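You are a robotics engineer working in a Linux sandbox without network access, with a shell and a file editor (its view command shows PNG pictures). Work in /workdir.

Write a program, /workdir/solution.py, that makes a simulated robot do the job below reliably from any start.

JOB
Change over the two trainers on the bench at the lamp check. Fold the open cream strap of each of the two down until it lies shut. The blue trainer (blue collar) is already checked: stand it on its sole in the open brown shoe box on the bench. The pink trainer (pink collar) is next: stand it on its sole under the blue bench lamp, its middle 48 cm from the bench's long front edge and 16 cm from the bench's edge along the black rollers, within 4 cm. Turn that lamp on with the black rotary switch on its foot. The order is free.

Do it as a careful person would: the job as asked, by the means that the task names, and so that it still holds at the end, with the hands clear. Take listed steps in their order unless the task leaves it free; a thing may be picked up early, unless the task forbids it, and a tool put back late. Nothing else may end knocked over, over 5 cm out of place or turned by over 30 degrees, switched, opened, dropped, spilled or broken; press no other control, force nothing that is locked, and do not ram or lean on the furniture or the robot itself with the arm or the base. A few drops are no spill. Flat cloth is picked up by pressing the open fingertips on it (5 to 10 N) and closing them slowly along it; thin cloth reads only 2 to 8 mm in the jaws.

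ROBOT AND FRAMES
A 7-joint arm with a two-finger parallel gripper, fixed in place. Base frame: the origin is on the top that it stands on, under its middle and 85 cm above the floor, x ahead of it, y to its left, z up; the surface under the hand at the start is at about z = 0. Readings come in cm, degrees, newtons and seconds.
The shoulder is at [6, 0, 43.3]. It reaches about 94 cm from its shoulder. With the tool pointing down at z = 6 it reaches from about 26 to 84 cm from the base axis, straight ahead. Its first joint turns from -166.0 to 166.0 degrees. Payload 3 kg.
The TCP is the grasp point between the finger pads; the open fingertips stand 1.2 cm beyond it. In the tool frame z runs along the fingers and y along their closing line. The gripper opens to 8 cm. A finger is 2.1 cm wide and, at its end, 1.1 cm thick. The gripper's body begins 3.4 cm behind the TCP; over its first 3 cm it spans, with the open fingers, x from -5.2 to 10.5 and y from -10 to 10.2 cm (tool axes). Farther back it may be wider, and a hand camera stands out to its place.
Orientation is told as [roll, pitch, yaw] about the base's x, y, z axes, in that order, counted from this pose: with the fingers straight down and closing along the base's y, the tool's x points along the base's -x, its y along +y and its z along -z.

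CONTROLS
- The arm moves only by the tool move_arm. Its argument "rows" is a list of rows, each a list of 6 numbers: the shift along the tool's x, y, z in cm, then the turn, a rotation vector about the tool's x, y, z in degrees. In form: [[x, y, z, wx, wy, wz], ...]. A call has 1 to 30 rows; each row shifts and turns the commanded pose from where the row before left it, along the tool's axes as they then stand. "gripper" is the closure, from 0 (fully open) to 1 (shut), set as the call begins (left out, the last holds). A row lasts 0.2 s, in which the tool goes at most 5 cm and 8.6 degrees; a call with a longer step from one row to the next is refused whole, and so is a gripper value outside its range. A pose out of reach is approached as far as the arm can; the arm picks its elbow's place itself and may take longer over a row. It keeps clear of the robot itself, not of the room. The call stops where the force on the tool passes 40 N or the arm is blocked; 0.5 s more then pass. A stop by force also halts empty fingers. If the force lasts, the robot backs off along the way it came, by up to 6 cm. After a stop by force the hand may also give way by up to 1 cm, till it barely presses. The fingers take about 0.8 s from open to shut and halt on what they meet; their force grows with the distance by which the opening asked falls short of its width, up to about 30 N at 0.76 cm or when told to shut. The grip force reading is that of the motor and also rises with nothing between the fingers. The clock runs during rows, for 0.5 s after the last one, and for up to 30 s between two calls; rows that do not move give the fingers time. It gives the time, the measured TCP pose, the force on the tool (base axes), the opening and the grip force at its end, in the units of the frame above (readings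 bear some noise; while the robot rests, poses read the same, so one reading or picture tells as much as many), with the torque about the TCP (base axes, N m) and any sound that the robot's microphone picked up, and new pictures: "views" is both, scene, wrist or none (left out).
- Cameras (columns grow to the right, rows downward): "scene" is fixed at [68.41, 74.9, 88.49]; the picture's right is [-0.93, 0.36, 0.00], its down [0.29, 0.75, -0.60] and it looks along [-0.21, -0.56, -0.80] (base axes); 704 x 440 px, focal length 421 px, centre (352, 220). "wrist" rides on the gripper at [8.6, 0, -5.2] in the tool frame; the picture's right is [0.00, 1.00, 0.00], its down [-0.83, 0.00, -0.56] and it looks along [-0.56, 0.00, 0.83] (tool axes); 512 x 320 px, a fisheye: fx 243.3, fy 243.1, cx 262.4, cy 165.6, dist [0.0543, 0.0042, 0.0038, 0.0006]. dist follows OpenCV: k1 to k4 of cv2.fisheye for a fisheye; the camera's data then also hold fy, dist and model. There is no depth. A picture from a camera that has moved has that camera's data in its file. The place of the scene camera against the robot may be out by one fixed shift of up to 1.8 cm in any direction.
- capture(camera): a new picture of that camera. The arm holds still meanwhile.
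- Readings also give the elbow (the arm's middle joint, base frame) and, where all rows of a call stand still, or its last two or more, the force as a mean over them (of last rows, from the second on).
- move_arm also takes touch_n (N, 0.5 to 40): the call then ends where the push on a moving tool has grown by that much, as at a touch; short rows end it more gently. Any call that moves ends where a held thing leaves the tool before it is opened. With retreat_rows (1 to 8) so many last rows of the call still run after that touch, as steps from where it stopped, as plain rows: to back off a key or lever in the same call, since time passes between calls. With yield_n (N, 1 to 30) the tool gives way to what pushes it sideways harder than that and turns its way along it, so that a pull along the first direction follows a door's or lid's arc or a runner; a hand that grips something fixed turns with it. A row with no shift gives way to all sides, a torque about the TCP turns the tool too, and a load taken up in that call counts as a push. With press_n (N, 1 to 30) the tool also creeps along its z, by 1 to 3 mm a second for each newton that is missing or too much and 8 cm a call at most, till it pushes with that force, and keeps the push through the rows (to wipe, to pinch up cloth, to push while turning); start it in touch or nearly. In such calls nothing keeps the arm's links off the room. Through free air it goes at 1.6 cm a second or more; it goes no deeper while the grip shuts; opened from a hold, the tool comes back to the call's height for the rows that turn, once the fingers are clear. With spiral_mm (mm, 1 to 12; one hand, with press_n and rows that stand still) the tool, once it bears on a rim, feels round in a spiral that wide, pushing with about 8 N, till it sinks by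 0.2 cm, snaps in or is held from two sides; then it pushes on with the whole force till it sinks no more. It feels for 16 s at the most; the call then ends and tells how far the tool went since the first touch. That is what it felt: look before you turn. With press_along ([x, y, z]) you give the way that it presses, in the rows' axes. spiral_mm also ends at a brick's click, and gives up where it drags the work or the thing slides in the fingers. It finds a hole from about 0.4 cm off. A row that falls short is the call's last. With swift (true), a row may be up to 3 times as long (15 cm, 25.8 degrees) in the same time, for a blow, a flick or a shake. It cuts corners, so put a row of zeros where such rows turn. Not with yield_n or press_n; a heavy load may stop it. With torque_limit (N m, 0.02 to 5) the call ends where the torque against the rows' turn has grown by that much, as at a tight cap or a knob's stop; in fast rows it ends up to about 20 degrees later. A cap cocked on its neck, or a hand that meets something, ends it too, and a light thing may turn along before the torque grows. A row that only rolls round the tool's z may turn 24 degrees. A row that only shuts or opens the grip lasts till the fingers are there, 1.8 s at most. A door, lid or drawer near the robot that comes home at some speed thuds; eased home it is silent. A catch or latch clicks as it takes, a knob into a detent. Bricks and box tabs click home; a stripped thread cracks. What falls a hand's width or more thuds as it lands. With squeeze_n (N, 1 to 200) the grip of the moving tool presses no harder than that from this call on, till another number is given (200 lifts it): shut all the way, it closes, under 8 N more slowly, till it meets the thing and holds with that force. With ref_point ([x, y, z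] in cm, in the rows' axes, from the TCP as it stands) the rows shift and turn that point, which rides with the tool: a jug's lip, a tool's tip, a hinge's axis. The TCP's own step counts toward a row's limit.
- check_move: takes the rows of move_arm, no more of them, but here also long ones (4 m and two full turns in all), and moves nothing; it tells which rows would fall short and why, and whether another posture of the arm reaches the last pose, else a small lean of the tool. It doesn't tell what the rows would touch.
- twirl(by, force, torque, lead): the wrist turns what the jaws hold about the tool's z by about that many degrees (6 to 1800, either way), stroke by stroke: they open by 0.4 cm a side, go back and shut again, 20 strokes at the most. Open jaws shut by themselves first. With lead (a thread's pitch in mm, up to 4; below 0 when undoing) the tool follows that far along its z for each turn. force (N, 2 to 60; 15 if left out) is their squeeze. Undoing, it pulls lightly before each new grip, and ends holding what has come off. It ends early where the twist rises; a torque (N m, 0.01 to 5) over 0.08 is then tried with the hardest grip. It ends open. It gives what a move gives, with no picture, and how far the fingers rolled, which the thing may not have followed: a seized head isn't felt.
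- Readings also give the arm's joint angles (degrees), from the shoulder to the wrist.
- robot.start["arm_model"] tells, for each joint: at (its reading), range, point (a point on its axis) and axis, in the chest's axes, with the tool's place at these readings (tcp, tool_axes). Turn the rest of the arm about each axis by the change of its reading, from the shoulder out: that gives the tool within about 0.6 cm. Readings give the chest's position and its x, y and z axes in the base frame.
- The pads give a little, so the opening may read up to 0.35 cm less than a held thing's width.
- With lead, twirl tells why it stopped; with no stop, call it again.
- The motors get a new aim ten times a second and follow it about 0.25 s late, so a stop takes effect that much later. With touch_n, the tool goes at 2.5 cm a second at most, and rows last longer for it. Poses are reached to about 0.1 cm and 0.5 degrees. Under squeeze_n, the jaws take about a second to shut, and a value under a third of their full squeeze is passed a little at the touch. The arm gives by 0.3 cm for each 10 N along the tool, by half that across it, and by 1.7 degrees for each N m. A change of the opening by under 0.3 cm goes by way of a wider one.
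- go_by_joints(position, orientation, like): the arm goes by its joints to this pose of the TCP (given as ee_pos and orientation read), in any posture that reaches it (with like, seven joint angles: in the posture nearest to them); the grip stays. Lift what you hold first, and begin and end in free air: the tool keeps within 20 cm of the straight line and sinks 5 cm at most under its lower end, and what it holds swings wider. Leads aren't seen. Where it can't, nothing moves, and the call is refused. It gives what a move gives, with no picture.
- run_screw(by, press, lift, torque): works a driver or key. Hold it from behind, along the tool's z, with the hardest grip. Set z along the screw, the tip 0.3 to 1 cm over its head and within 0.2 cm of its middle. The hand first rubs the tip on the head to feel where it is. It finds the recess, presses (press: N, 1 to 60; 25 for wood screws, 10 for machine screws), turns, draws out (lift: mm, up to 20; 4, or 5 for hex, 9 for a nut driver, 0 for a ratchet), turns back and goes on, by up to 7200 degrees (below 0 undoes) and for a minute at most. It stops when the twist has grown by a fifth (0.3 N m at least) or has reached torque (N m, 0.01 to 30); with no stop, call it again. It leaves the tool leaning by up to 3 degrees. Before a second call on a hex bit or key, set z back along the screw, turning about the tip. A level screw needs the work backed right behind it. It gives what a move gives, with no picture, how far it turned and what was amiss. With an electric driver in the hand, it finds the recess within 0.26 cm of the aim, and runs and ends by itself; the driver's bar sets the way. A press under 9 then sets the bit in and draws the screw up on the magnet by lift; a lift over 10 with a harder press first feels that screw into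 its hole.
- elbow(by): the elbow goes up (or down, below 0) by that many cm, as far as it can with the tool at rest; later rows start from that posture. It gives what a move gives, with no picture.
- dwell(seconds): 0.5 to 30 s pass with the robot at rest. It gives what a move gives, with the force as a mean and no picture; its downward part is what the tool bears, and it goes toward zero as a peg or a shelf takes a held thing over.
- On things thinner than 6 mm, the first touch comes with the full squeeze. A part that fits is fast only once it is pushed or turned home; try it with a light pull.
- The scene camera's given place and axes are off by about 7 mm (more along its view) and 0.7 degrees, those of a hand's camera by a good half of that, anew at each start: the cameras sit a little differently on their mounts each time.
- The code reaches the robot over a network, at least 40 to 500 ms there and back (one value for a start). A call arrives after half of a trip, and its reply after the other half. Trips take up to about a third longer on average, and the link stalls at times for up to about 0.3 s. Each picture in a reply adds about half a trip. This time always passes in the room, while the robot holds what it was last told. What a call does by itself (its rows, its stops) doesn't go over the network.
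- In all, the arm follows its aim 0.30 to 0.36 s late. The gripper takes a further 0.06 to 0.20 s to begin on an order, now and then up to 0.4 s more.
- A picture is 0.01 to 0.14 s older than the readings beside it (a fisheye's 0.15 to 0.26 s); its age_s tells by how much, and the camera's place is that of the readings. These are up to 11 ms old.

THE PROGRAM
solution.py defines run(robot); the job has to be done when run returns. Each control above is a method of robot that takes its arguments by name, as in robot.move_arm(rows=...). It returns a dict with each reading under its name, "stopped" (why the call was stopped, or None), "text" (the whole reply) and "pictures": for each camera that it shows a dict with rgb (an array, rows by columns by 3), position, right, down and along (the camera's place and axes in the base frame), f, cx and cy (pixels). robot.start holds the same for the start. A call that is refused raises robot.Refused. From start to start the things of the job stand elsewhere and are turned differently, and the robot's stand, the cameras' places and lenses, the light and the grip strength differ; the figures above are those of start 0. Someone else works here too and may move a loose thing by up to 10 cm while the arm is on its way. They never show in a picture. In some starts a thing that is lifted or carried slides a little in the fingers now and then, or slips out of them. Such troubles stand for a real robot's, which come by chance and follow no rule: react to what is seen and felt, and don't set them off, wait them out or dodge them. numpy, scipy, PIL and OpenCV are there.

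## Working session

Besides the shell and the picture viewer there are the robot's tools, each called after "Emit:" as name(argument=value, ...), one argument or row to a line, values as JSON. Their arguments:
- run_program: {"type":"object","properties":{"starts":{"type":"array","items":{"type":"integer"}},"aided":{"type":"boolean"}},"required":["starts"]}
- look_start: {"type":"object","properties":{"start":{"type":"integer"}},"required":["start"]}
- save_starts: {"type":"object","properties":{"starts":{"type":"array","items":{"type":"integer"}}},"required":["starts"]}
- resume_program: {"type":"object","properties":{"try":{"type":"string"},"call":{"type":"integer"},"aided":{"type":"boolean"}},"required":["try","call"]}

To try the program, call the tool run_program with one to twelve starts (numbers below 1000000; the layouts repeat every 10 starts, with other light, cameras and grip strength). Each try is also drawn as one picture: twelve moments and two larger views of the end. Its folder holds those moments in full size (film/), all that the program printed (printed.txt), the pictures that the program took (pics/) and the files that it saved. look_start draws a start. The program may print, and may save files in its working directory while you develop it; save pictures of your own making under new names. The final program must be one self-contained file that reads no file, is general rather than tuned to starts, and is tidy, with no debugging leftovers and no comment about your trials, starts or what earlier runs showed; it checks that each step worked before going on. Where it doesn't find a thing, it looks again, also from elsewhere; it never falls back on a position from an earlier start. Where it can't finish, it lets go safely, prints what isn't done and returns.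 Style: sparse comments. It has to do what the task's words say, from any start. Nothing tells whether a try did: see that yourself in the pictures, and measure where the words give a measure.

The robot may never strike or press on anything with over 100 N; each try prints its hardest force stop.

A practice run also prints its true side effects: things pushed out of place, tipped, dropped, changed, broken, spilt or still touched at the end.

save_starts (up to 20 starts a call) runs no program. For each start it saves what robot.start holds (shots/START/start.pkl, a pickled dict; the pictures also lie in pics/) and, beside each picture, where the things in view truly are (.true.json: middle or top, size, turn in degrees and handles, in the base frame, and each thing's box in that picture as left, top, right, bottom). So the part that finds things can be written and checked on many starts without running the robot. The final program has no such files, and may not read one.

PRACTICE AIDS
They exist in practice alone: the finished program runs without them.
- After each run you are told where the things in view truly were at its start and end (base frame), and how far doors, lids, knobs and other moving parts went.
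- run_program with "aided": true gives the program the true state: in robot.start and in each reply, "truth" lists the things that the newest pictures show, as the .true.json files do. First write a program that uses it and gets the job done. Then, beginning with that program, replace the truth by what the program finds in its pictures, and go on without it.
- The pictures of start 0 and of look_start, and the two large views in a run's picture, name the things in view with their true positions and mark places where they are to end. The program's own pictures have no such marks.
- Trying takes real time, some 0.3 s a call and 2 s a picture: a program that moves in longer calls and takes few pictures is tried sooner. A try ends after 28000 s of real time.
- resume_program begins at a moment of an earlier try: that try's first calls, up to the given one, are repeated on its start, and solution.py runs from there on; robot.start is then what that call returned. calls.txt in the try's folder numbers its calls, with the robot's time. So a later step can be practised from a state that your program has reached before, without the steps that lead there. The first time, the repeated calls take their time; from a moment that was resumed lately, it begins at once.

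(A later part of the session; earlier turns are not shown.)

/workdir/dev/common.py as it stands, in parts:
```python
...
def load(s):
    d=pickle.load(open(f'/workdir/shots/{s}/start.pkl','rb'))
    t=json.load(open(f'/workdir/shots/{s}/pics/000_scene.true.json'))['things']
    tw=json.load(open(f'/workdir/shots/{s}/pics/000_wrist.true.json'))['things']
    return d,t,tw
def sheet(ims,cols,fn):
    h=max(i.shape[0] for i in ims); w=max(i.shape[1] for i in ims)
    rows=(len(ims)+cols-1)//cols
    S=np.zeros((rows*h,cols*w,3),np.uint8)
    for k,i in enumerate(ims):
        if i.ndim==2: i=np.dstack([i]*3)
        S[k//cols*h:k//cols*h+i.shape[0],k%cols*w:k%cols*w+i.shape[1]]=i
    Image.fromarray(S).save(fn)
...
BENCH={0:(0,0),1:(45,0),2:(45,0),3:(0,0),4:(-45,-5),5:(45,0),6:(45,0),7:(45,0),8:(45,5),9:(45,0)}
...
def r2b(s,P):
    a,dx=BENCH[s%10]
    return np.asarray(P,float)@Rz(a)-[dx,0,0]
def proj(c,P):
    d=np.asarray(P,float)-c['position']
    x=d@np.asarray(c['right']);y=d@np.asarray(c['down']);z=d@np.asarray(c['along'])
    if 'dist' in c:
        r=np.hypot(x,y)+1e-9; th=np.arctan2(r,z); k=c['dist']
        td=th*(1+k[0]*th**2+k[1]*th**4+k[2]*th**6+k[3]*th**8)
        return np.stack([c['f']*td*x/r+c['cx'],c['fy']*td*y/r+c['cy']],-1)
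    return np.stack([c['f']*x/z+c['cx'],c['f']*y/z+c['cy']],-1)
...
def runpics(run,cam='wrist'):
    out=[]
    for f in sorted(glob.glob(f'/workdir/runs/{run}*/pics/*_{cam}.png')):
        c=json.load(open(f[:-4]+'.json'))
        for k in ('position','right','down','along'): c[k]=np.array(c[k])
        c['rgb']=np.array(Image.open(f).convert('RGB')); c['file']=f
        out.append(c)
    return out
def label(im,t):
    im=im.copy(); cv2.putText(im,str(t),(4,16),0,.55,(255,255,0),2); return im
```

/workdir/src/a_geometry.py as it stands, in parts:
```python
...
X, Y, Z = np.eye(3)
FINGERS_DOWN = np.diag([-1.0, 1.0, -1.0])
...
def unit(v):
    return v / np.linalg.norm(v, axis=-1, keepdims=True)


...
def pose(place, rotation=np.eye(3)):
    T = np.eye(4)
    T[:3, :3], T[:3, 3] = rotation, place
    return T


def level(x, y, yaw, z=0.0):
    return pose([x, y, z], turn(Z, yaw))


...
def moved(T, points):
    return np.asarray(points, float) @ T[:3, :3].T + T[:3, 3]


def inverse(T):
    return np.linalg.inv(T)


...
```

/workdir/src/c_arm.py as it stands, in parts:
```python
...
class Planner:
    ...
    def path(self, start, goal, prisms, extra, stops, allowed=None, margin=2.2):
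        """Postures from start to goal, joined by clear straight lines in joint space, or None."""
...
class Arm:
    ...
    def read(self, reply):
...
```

```bash
cd /workdir; python3 - <<'E'
import sys; sys.path.insert(0,'dev')
from common import *
np.set_printoptions(precision=1,suppress=True,linewidth=200)
from collections import defaultdict
D=defaultdict(list); E=defaultdict(list)
for s in range(60):
    d,t,tw=load(s); c=d['pictures']['scene']
    for th in t+tw:
        p=th.get('centre',th.get('top')); q=r2b(s,p)
        D[(th['name'],tuple((q/3).round()) if 'trainer' not in th['name'] and 'strap' not in th['name'] and 'box' not in th['name'] else s%10)].append((q,th.get('size'),th.get('yaw')))
    for th in t:
        if 'box' in th and th['name'] in('lid','bench lamp switch','heater switch','conveyor stop button','cement cup','conveyor speed switch','ledge lamp switch'):
            b=np.array(th['box']); E[s].append((b[:2]+b[2:])/2-proj(c,th['centre']))
for k,v in sorted(D.items(),key=lambda kv:str(kv[0])):
    if 'strap' in k[0] or 'trainer' in k[0]: continue
    print(k[0],len(v),np.mean([a[0] for a in v],0),np.std([a[0] for a in v],0),v[0][1])
for s in range(0,14): print(s,np.array(E[s]).ravel())
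print([ (s,round(load(s)[0]['pictures']['scene']['f'])) for s in range(0,60,5)])
E
```

```text
bench UV spot 78 [ 42. -10.   0.] [0. 0. 0.] [26.0, 20.0]
bench lamp switch 120 [ 42.  -31.    4.3] [0. 0. 0.] None
box 12 [76.8 31.6  0.4] [0. 0. 0.] [27.4, 22.9]
box 12 [72.9 25.2  0.5] [0. 0. 0.] [27.4, 22.9]
box 10 [76.  26.4  0.4] [0. 0. 0.] [27.4, 22.9]
box 12 [74.5 26.9  0.5] [0. 0. 0.] [27.4, 22.9]
box 12 [74.3 26.6  0.4] [0. 0. 0.] [27.4, 22.9]
box 4 [76.4 30.6  0.4] [0. 0. 0.] [27.4, 22.9]
box 6 [72.7 24.9  0.5] [0. 0. 0.] [27.4, 22.9]
box 6 [74.7 29.9  0.4] [0. 0. 0.] [27.4, 22.9]
box 10 [70.  27.   0.4] [0. 0. 0.] [27.4, 22.9]
box 10 [73.1 25.2  0.5] [0. 0. 0.] [27.4, 22.9]
cement bottle 10 [ 25.  -41.    7.4] [0. 0. 0.] [6.0, 6.0, 14.8]
cement crumb 12 [ 51.1 -40.3   0.9] [0. 0. 0.] [2.0, 1.4, 1.0]
cement crumb 14 [ 51.1 -42.8   0.9] [0. 0. 0.] [2.0, 1.4, 1.0]
cement crumb 16 [ 54.  -40.3   0.9] [0. 0. 0.] [2.0, 1.4, 1.0]
cement crumb 14 [ 54.  -42.8   0.9] [0. 0. 0.] [2.0, 1.4, 1.0]
cement cup 20 [ 25.  -29.    2.5] [0. 0. 0.] [6.8, 6.6, 5.0]
cleaner spray bottle trigger 14 [ 11.  -36.9  18. ] [0. 0. 0.] None
cleaner spray bottle 10 [ 11.  -40.   11.2] [0. 0. 0.] [9.9, 5.2, 22.5]
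conveyor roller 58 [ 59.6 -16.9  -1.7] [0. 0. 0.] None
conveyor roller 36 [ 64.7 -16.9  -1.7] [0. 0. 0.] None
conveyor roller 18 [ 69.7 -16.9  -1.7] [0. 0. 0.] None
conveyor roller 4 [ 74.8 -16.8  -1.7] [0. 0. 0.] None
conveyor speed switch 84 [69.1 14.  34. ] [0. 0. 0.] None
conveyor start button 42 [83.5 14.  34. ] [0. 0. 0.] None
conveyor stop button 70 [76.3 14.  34. ] [0. 0. 0.] None
crepe rubber block 4 [ 14.  -28.5   1.1] [0. 0. 0.] [6.0, 4.0, 2.2]
crepe rubber block 10 [ 14.1 -28.5   1.1] [0. 0. 0.] [6.0, 4.0, 2.2]
glue syringe 18 [ 14.2 -20.1   1.1] [0. 0. 0.] [17.0, 2.3, 2.3]
heater switch 58 [76.3 14.  42.5] [0. 0. 0.] None
ledge lamp switch 78 [69.1 14.  42.5] [0. 0. 0.] None
lid 52 [ 52.5 -28.   14.4] [0. 0. 0.] [3.2, 3.2, 1.6]
lid 30 [ 52.5 -28.   14.4] [0. 0. 0.] [3.2, 3.2, 1.6]
lid 22 [ 25.  -41.   14.4] [0. 0. 0.] [3.2, 3.2, 1.6]
main switch 30 [83.5 14.  42.5] [0. 0. 0.] None
outfeed curtain strip 8 [ 87.6 -39.3  11.2] [0. 0. 0.] None
outfeed curtain strip 14 [87.7 -6.2 11.2] [0. 0. 0.] None
outfeed curtain strip 16 [ 87.7 -17.3  11.2] [0. 0. 0.] None
outfeed curtain strip 22 [ 87.6 -28.3  11.2] [0. 0. 0.] None
outfeed curtain strip 10 [87.7  4.7 11.2] [0. 0. 0.] None
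scrap tin 4 [ 52.5 -41.5   3. ] [0. 0. 0.] [8.6, 8.4, 6.0]
scrap tin 18 [ 52.5 -41.5   3. ] [0. 0. 0.] [8.6, 8.4, 6.0]
shoe box 4 [76.8 31.6  7.5] [0. 0. 0.] [28.0, 23.5, 15.0]
shoe box 2 [76.  26.4  7.5] [0. 0. 0.] [28.0, 23.5, 15.0]
shoe box 2 [74.5 26.9  7.6] [0. 0. 0.] [28.0, 23.5, 15.0]
shoe box 4 [74.3 26.6  7.5] [0. 0. 0.] [28.0, 23.5, 15.0]
shoe box 2 [76.4 30.6  7.5] [0. 0. 0.] [28.0, 23.5, 15.0]
shoe box 6 [72.8 25.   7.6] [0. 0. 0.] [28.0, 23.5, 15.0]
shoe box 2 [74.7 29.9  7.5] [0. 0. 0.] [28.0, 23.5, 15.0]
shoe box 2 [70.  27.   7.5] [0. 0. 0.] [28.0, 23.5, 15.0]
shoe box 2 [73.1 25.3  7.6] [0. 0. 0.] [28.0, 23.5, 15.0]
water bottle 46 [ 52.5 -28.    7.4] [0. 0. 0.] [6.0, 6.0, 14.8]
water bottle 24 [ 52.5 -28.    7.4] [0. 0. 0.] [6.0, 6.0, 14.8]
0 [-5.6  6.8 -4.7  6.6 -7.4  8.3 -6.   8.8 -6.1  6.7 -6.   9. ]
1 [-6.8  9.  -6.8  8.9 -7.2 10.  -6.5 10.  -5.8  8.8 -8.2  8.8]
2 [3.  6.2 1.2 6.6 6.4 9.4]
3 [-2.3  1.7 -0.9  3.   0.6  3.6  0.2  1.8  1.   3.5]
4 [ 0.4  4.7 -1.7  9.8 -5.7  8.4 -3.5  9.3 -5.6  8.5]
5 [-3.2  2.7 -3.5  5.  -3.   4.8 -2.6  4.4 -2.2  4.6 -2.3  3.1]
6 [ 1.   1.  -0.2  1.4 -1.6 -0.4 -0.8  1.  -2.2 -0.2]
7 [ 1.7 -2.   4.6 -0.4  2.7 -1.4  4.  -2.1  3.2 -1.8  3.8 -0.7]
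8 [ 3.  -0.4]
9 [-0.8  7.  -1.   7.3  0.6  9.5]
10 [2.3 7.  1.7 8.9 4.5 9.9 3.3 7.3 4.7 9.7]
11 [-7.4  3.6 -9.5  4.4 -8.3  4.4 -8.5  4.4 -9.3  4.8]
12 [ 3.3  8.1  3.2  9.9  5.2 11.   4.6  8.6  5.7 10.9]
13 [-4.4 11.1 -3.1 14.4 -4.5 13.3 -3.4 14.2 -4.3 13.8 -4.5 12.2]
[(0, 421), (5, 518), (10, 396), (15, 546), (20, 604), (25, 604), (30, 604), (35, 604), (40, 567), (45, 574), (50, 604), (55, 503)]
```

```bash
cd /workdir; python3 - <<'E'
import sys; sys.path.insert(0,'dev')
from common import *
ims=[label(cv2.resize(load(s)[0]['pictures']['scene']['rgb'],None,fx=.5,fy=.5,interpolation=cv2.INTER_AREA),s) for s in range(20,56)]
sheet(ims,6,'viz/a.png')
ims=[label(cv2.resize(load(s)[0]['pictures']['wrist']['rgb'],None,fx=.66,fy=.66,interpolation=cv2.INTER_AREA),s) for s in range(20,56)]
sheet(ims,6,'viz/b.png')
E
```

```text
(no output)
```

View /workdir/viz/a.png

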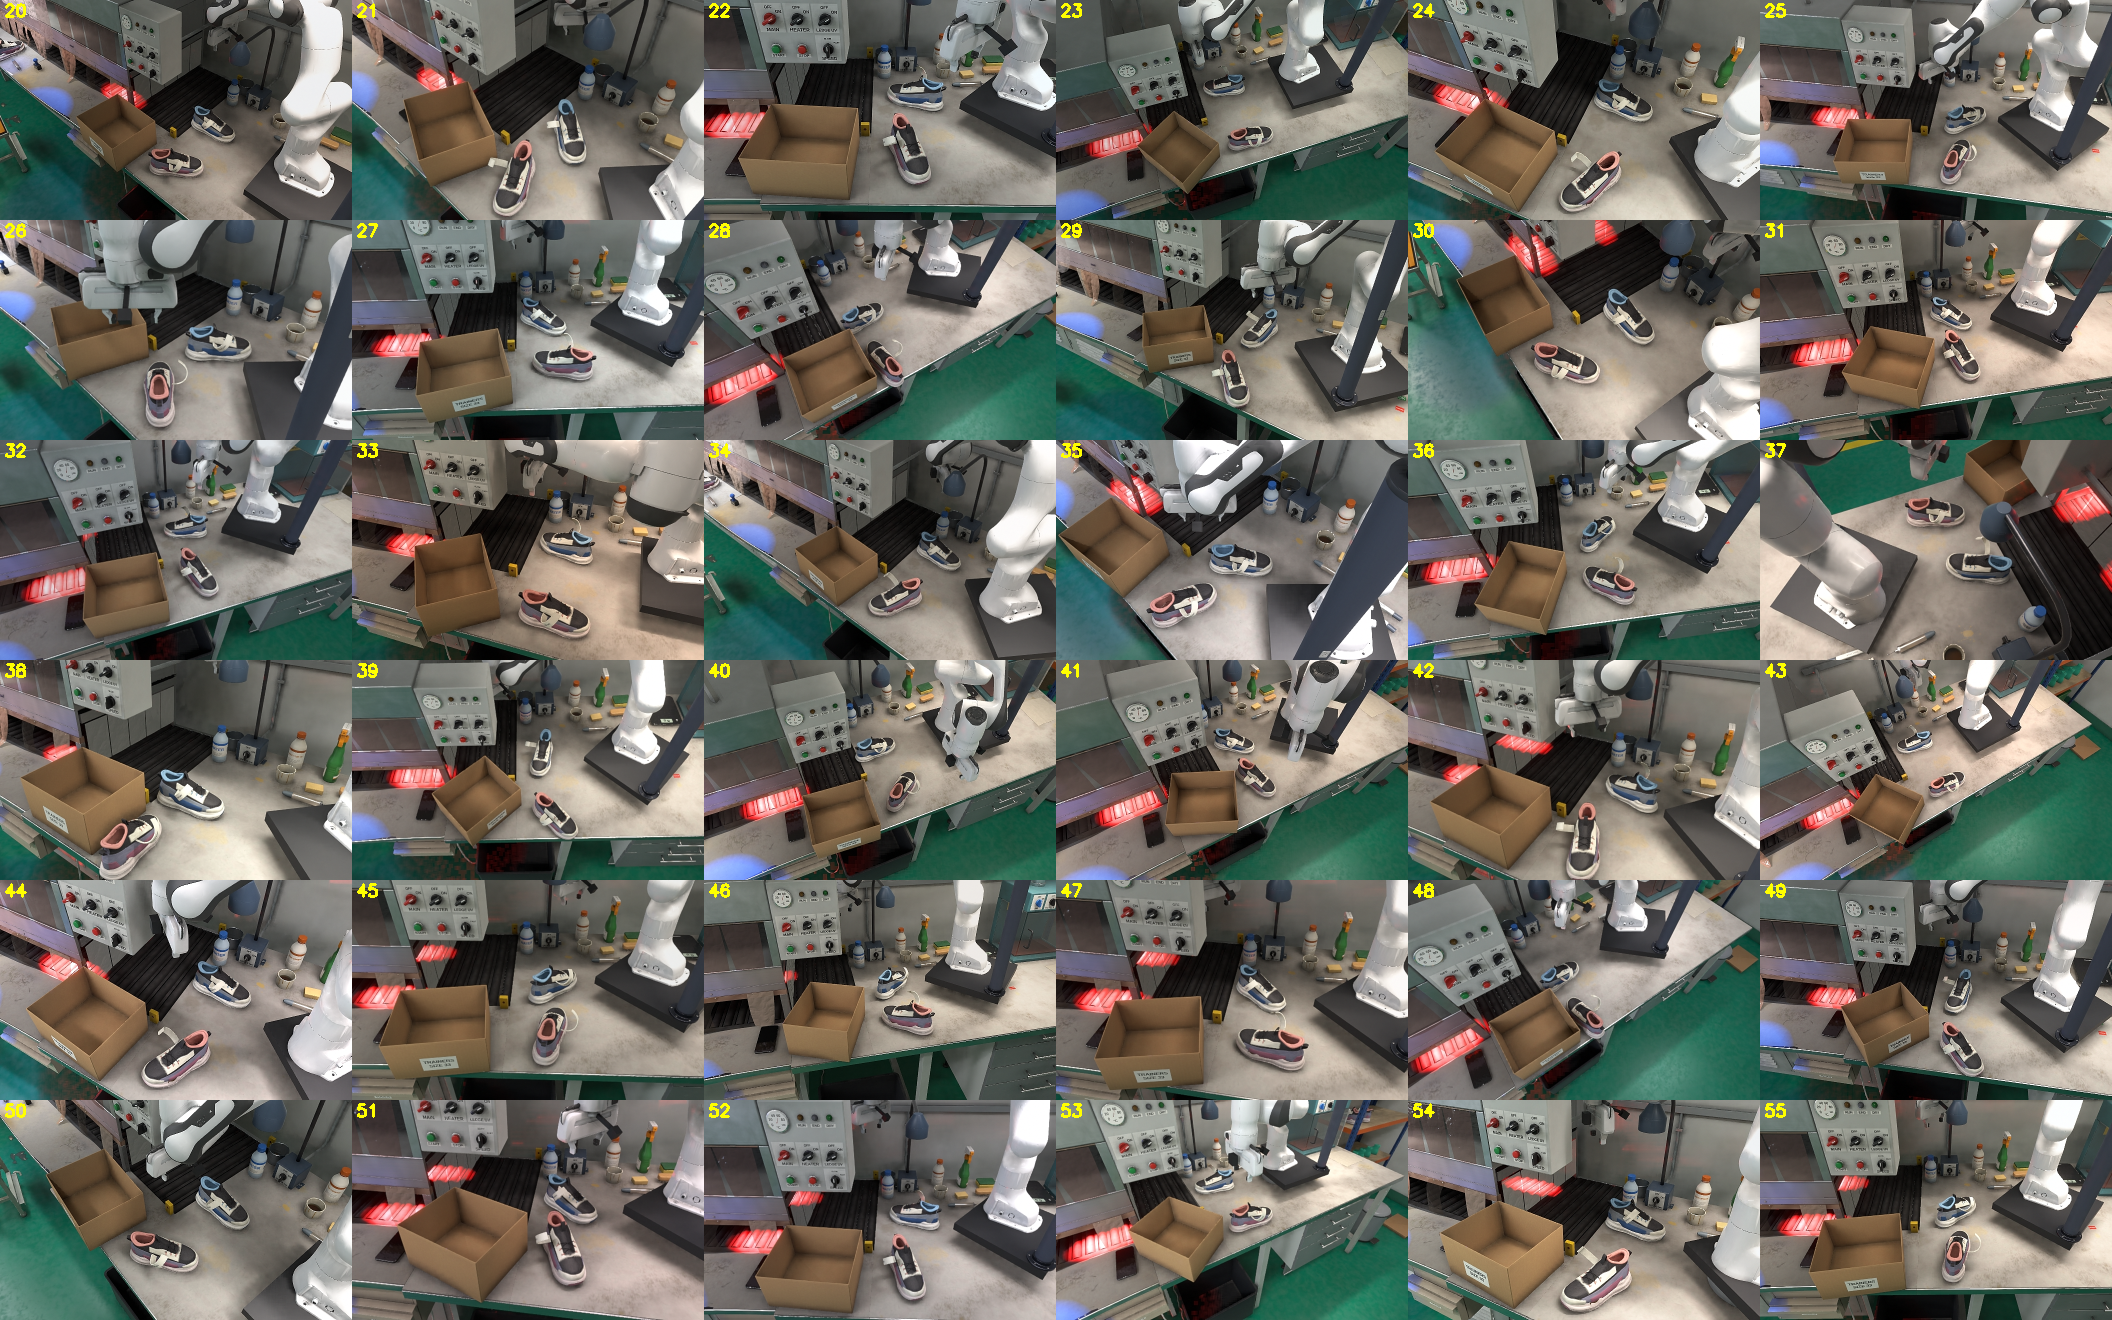

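View /workdir/viz/b.png

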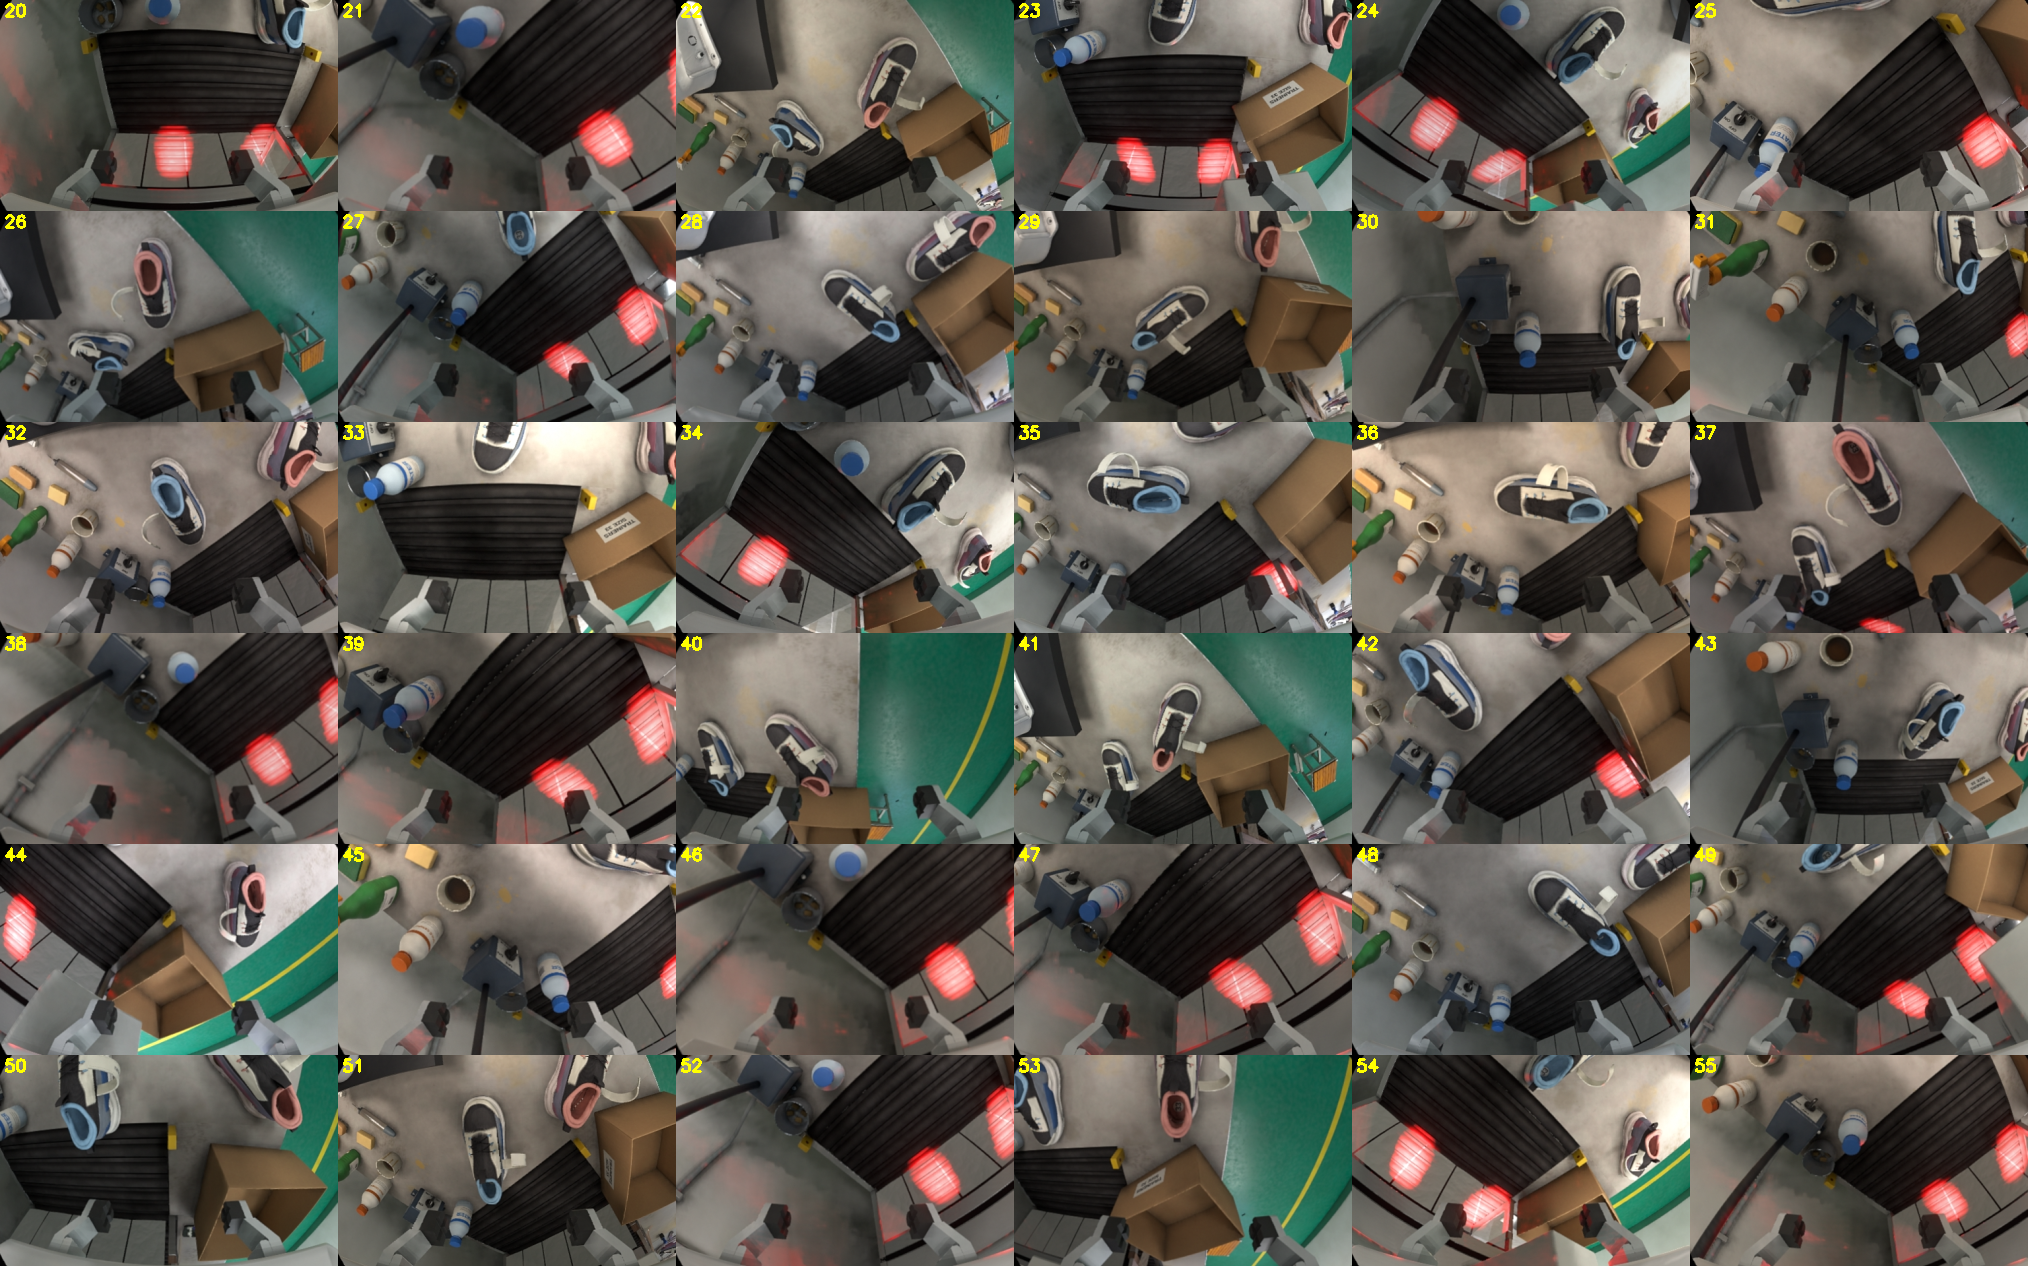

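```bash
cd /workdir; cat > dev/dv.py <<'E'
import sys; sys.path.insert(0,'/workdir/dev')
from common import *
from common import BENCH as OFF
import os
for n in('a_geometry','b_shapes','c_arm','d_see'):
    if os.path.exists(f'/workdir/src/{n}.py'): exec(compile(open(f'/workdir/src/{n}.py').read(),n,'exec'))
np.set_printoptions(precision=2,suppress=True,linewidth=200)
def toolpose(ee,ori): return pose(ee,Rotation.from_euler('xyz',ori,degrees=True).as_matrix()@FINGERS_DOWN)
def campose(c): return pose(c['position'],np.column_stack([c['right'],c['down'],c['along']]))
def truebench(s):
    a,dx=OFF[s%10]; return level(0,0,a)@pose([57.5+dx,40,0])
E
python3 - <<'E'
exec(open('/workdir/dev/dv.py').read())
M=[];I=[]
for s in range(60):
    d=load(s)[0]; c=d['pictures']['wrist']; m=inverse(toolpose(d['ee_pos'],d['orientation']))@campose(c)
    M.append(np.r_[m[:3,3],m[:3,2],m[:3,0]]); I.append([c['f'],c['fy'],c['cx'],c['cy'],*c['dist'],d['grip_width']])
print(np.mean(M,0),np.std(M,0)); print(np.mean(I,0),np.std(I,0)); print(c.keys())
ims=[]
for s in [0,1,2,3,4,5,6,7,10,22,33,40]:
    c=load(s)[0]['pictures']['wrist']
    ims.append(label(cv2.resize(np.clip(c['rgb'][205:320,40:200]*1.4,0,255).astype(np.uint8),None,fx=3,fy=3,interpolation=cv2.INTER_CUBIC),s))
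sheet(ims,4,'viz/a.png')
E
```

```text
[ 8.63 -0.02 -5.13 -0.56  0.    0.83  0.    1.    0.  ] [0.08 0.08 0.04 0.   0.   0.   0.   0.   0.  ]
[243.3  243.1  262.4  165.6    0.05   0.     0.     0.     8.  ] [0.   0.   0.   0.   0.   0.   0.   0.   0.01]
dict_keys(['position', 'right', 'down', 'along', 'f', 'cx', 'cy', 'fy', 'dist', 'model', 'age_s', 'rgb'])
```

View /workdir/viz/a.png

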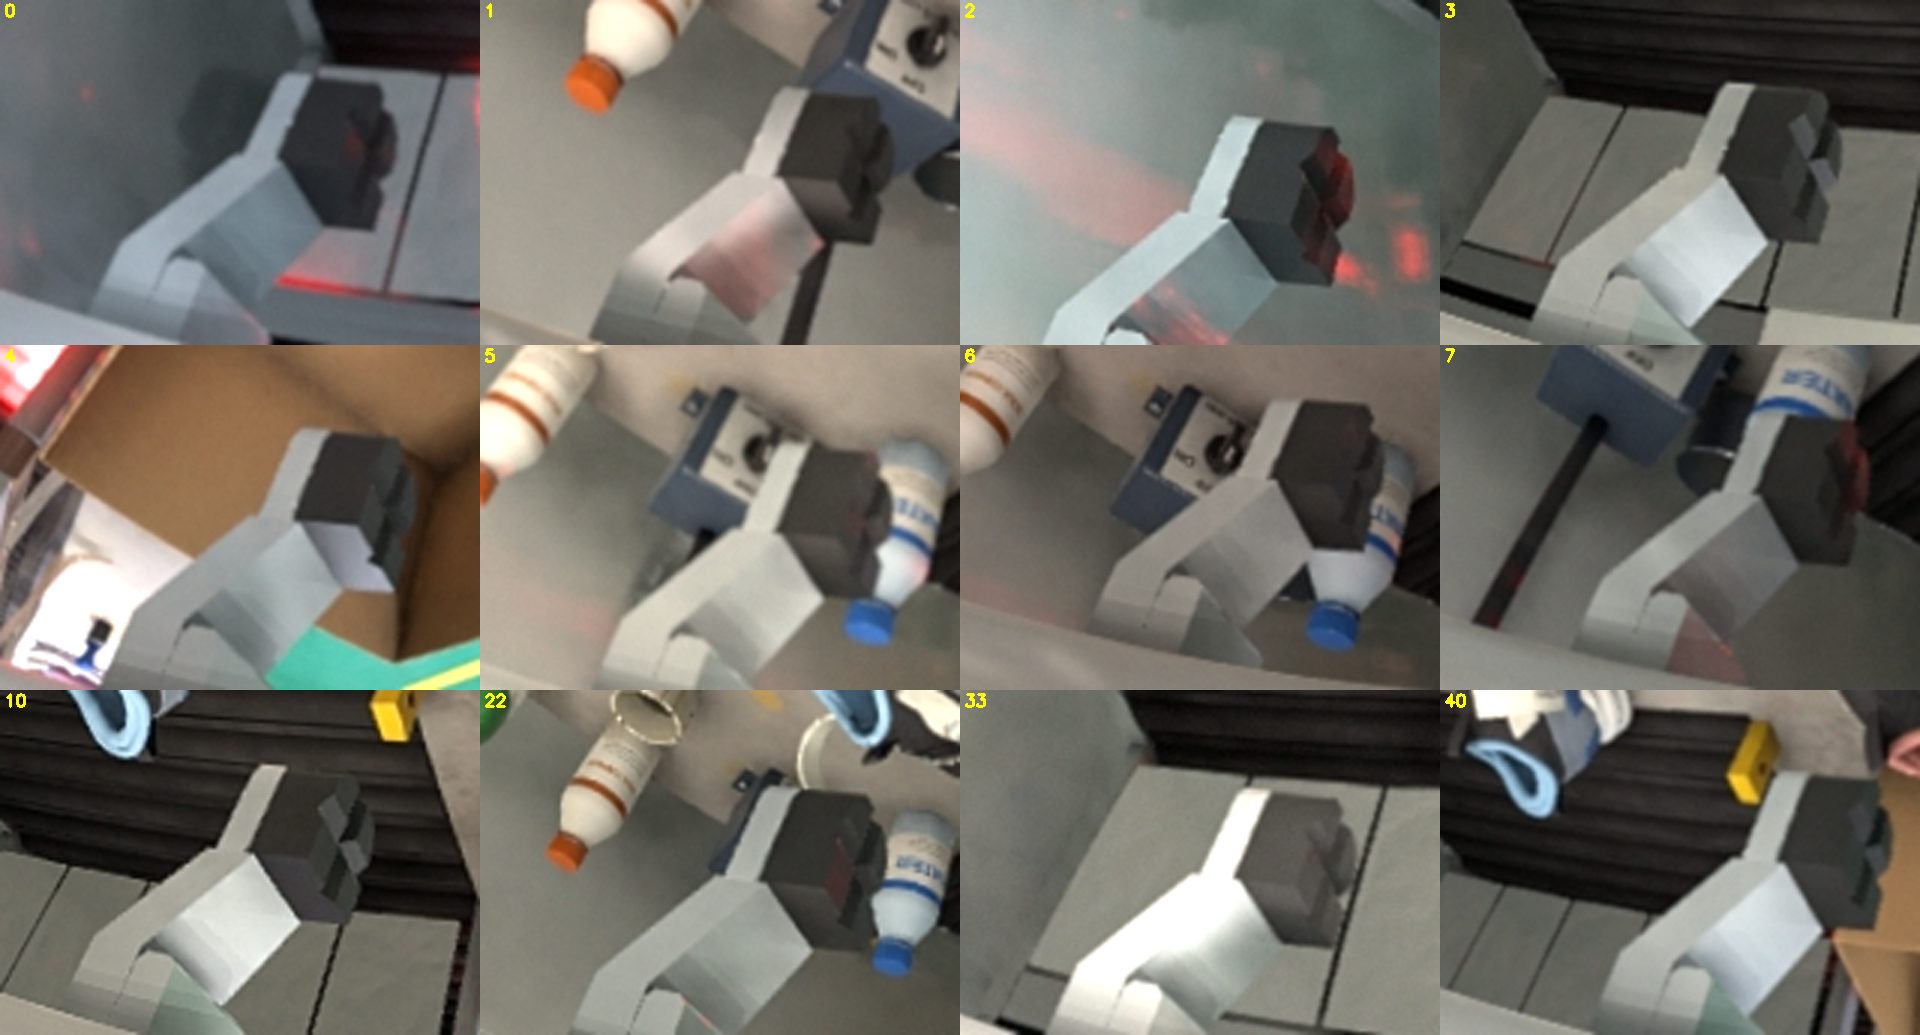

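```bash
cd /workdir; cat > dev/bundle.py <<'E'
exec(open('/workdir/dev/dv.py').read())
def corr(x): return pose(x[:3],Rotation.from_rotvec(np.radians(x[3:6])).as_matrix())
def local_ray(c,uv):
    c=dict(c,right=X,down=Y,along=Z); return ray(c,uv)
def bundle(P):
    sift=cv2.SIFT_create(contrastThreshold=0.015); F=[]
    for c in P:
        g=cv2.cvtColor(c['rgb'],cv2.COLOR_RGB2GRAY); m=np.full(g.shape,255,np.uint8); m[220:]=0
        k,d=sift.detectAndCompute(g,m); F.append((local_ray(c,np.array([p.pt for p in k])),d))
    A=[];B=[];I=[];J=[]; C=np.array([campose(c) for c in P]); bf=cv2.BFMatcher()
    for i in range(len(P)):
        for j in range(i):
            if np.linalg.norm(C[i,:3,3]-C[j,:3,3])<4: continue
            for m,n in bf.knnMatch(F[i][1],F[j][1],k=2):
                if m.distance<.7*n.distance: A.append(F[i][0][m.queryIdx]);B.append(F[j][0][m.trainIdx]);I.append(i);J.append(j)
    A,B=np.array(A),np.array(B)
    def res(x):
        T=C@corr(x); a=np.einsum('nij,nj->ni',T[I,:3,:3],A); b=np.einsum('nij,nj->ni',T[J,:3,:3],B)
        n=np.cross(a,b); return ((T[I,:3,3]-T[J,:3,3])*n).sum(1)/np.linalg.norm(n,axis=1)
    x=np.zeros(6)
    for f in(1,.3,.1,.05):
        r=optimize.least_squares(lambda x:np.r_[res(x),x*.1],x,loss='cauchy',f_scale=f); x=r.x
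    e=np.abs(res(x)); print(len(A),(e<.15).sum(),np.median(e),np.median(np.abs(res(x*0))),x, np.sqrt(np.diag(np.linalg.inv(r.jac.T@r.jac)))*.06)
    return x
if __name__=='__main__':
    bundle(runpics('003'))
    bundle([r['pic'] for r in pickle.load(open('runs/008_start10/rec.pkl','rb')) if r['cam']=='wrist'])
E
python3 dev/bundle.py
```

```text
8098 3869 0.17431873968300254 0.8088578523574445 [ 0.73  0.06 -0.24 -0.09 -0.02  0.05] [0.01 0.01 0.01 0.01 0.01 0.01]
2577 304 9.283691483115579 9.469580610620078 [ 0.02  0.18  0.39  0.83  1.26 -0.11] [0.02 0.03 0.08 0.01 0.01 0.04]
```

```bash
cd /workdir; cat >> dev/dv.py <<'E'
def corr(x): return pose(x[:3],Rotation.from_rotvec(np.radians(x[3:6])).as_matrix())
def fixcam(c,x):
    T=campose(c)@corr(np.asarray(x,float)); return dict(c,position=T[:3,3],right=T[:3,0],down=T[:3,1],along=T[:3,2])
M10=[0.73,0.06,-0.24,-0.09,-0.02,0.05]
def virtual(c,T,centre=(0,0,6),half=(15,10),k=22,up=None):
    """pinhole re-view of a picture centred on a thing; returns image and camera (thing frame)"""
    o=moved(inverse(T),c['position']); a=unit(np.array(centre,float)-o); d=np.linalg.norm(np.array(centre)-o)
    if up is None: r=unit(X-a*(X@a)) if abs(a[0])<.7 else unit(np.cross(a,Z))
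    else: r=unit(np.cross(a,up))
    dn=np.cross(a,r)
    if dn[2]>.35: r,dn=-r,-dn
    w,h=int(2*half[0]*k),int(2*half[1]*k)
    v=dict(position=o,right=r,down=dn,along=a,f=k*d,cx=w/2,cy=h/2)
    uv=np.stack(np.meshgrid(np.arange(w),np.arange(h)),-1)
    m=proj(c,moved(T,o+30*ray(v,uv))).astype(np.float32)
    return cv2.remap(c['rgb'],m[...,0],m[...,1],cv2.INTER_CUBIC),v
E
python3 - <<'E'
exec(open('/workdir/dev/dv.py').read())
P=[fixcam(c,M10) for c in runpics('003')]
T=level(45.2,25.7,-139)
ims=[]
for i,c in enumerate(P):
    o=moved(inverse(T),c['position']); print(i,o.round(1),end='; ')
    ims.append(label(virtual(c,T,k=11)[0],i))
sheet(ims,6,'viz/a.png')
E
```

```text
0 [  9.8 -11.4  33.1]; 1 [ 9.  -8.8 34.5]; 2 [  1.3 -12.2  34.8]; 3 [ -5.1 -11.1  34.6]; 4 [-0.7  0.4 35.3]; 5 [-0.8 -0.1 35.1]; 6 [-0.3 -0.6 35.1]; 7 [12.3 -0.  34.7]; 8 [ 8.8  9.  34.7]; 9 [-0.2 12.5 34.6]; 10 [ 0.7 -0.3 35.4]; 11 [ 1.1  0.2 35.3]; 12 [-8.7  8.9 34.5]; 13 [-12.3   1.   34.6]; 14 [-8.8  8.7 34.6]; 15 [ 0.8 22.5 26.9]; 16 [23.1  1.2 26.9]; 17 [-5.4 -4.5 41.4]; 18 [-12.4   1.5  44. ]; 19 [  1.9 -11.3  45.2]; 20 [ 2.9 -3.9 35.4]; 21 [ 1.9 -4.5 35.5]; 22 [ 5.6 -0.4 21.5]; 23 [-6.5  3.3 27.7]; 24 [ 6.2 -8.5 27.9]; 25 [15.4 -9.8 31.5]; 
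```

View /workdir/viz/a.png

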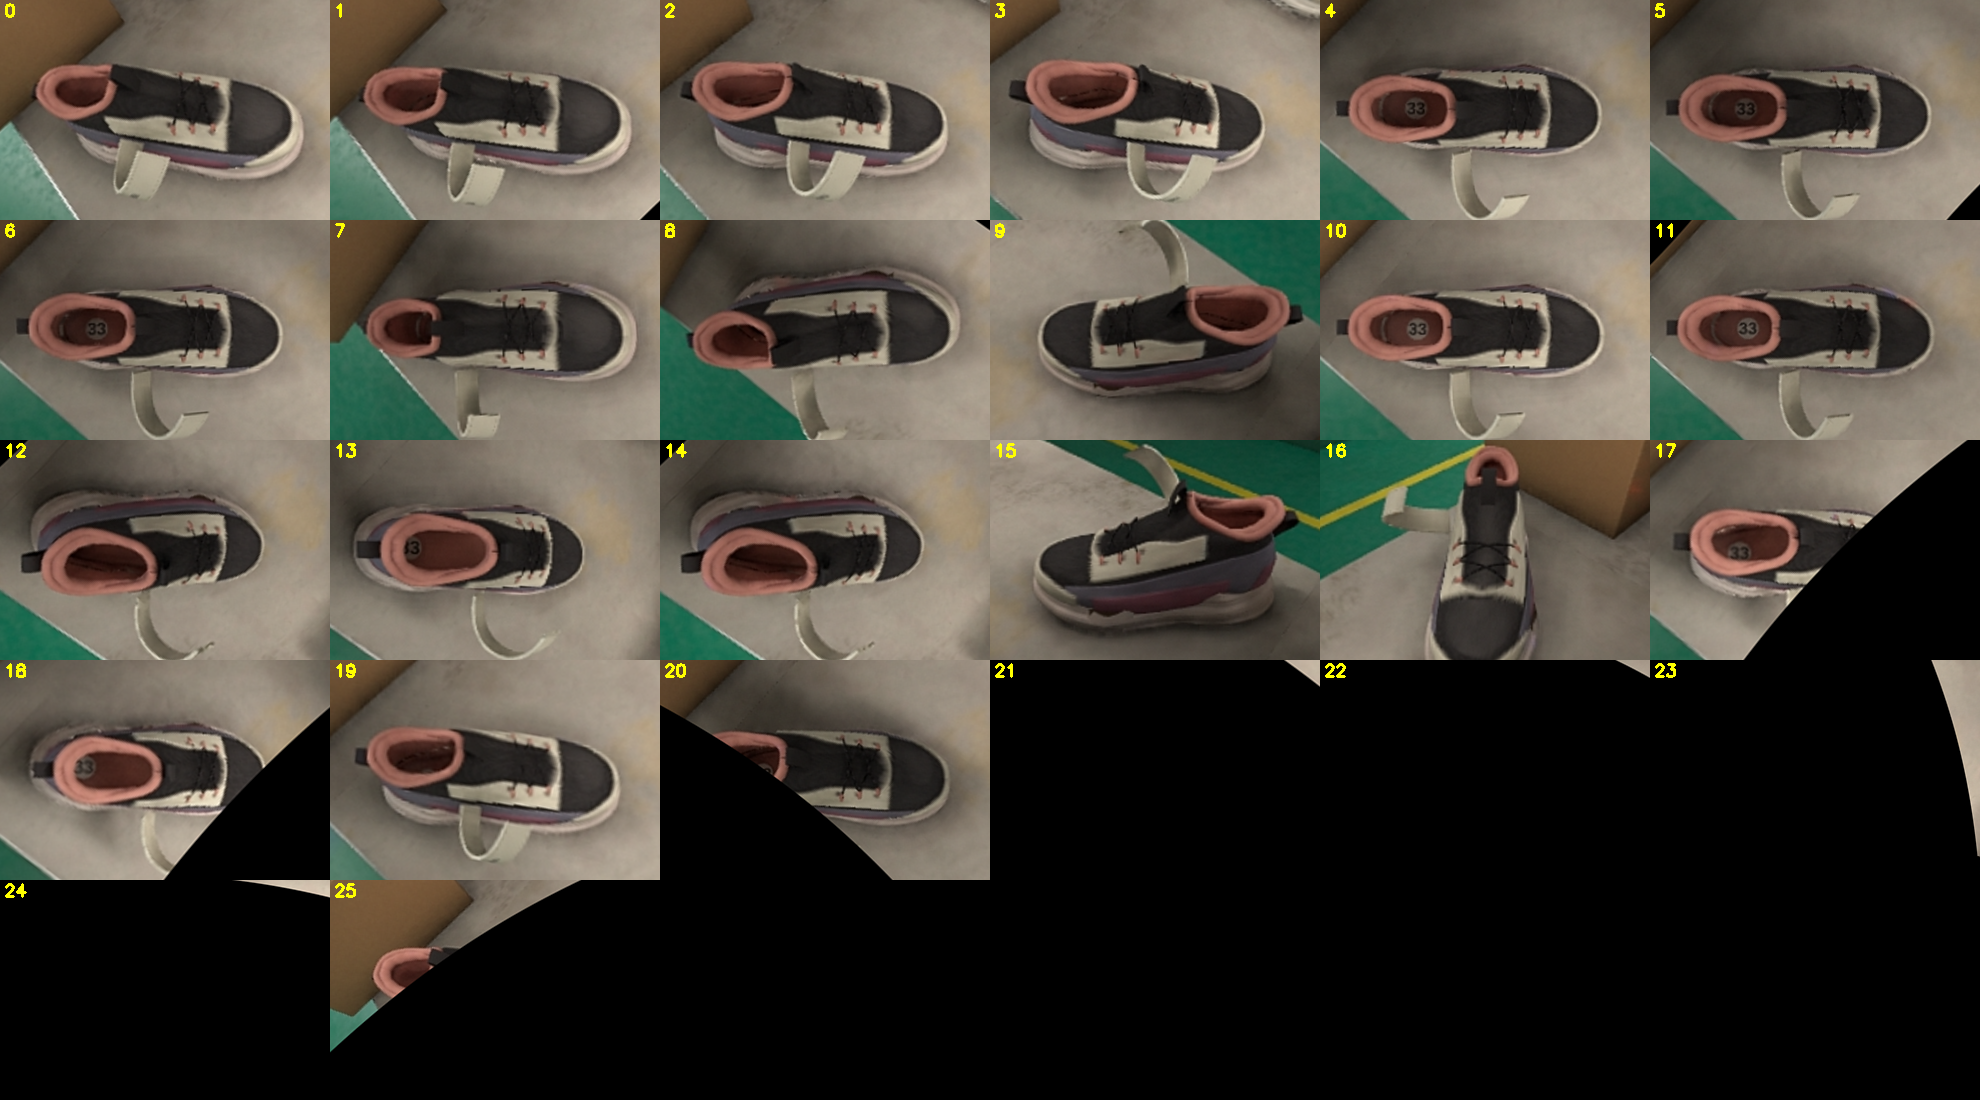

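```bash
cd /workdir; python3 - <<'E'
exec(open('/workdir/dev/dv.py').read())
P=[fixcam(c,M10) for c in runpics('003')]
T=level(45.2,25.7,-139)
ims=[]
for i in (10,2,15,0,9,8):
    im=virtual(P[i],T,k=30,half=(15,8.333))[0]
    ims.append(label(np.clip(im*1.35,0,255).astype(np.uint8),i))
sheet(ims,2,'viz/a.png')
E
```

```text
(no output)
```

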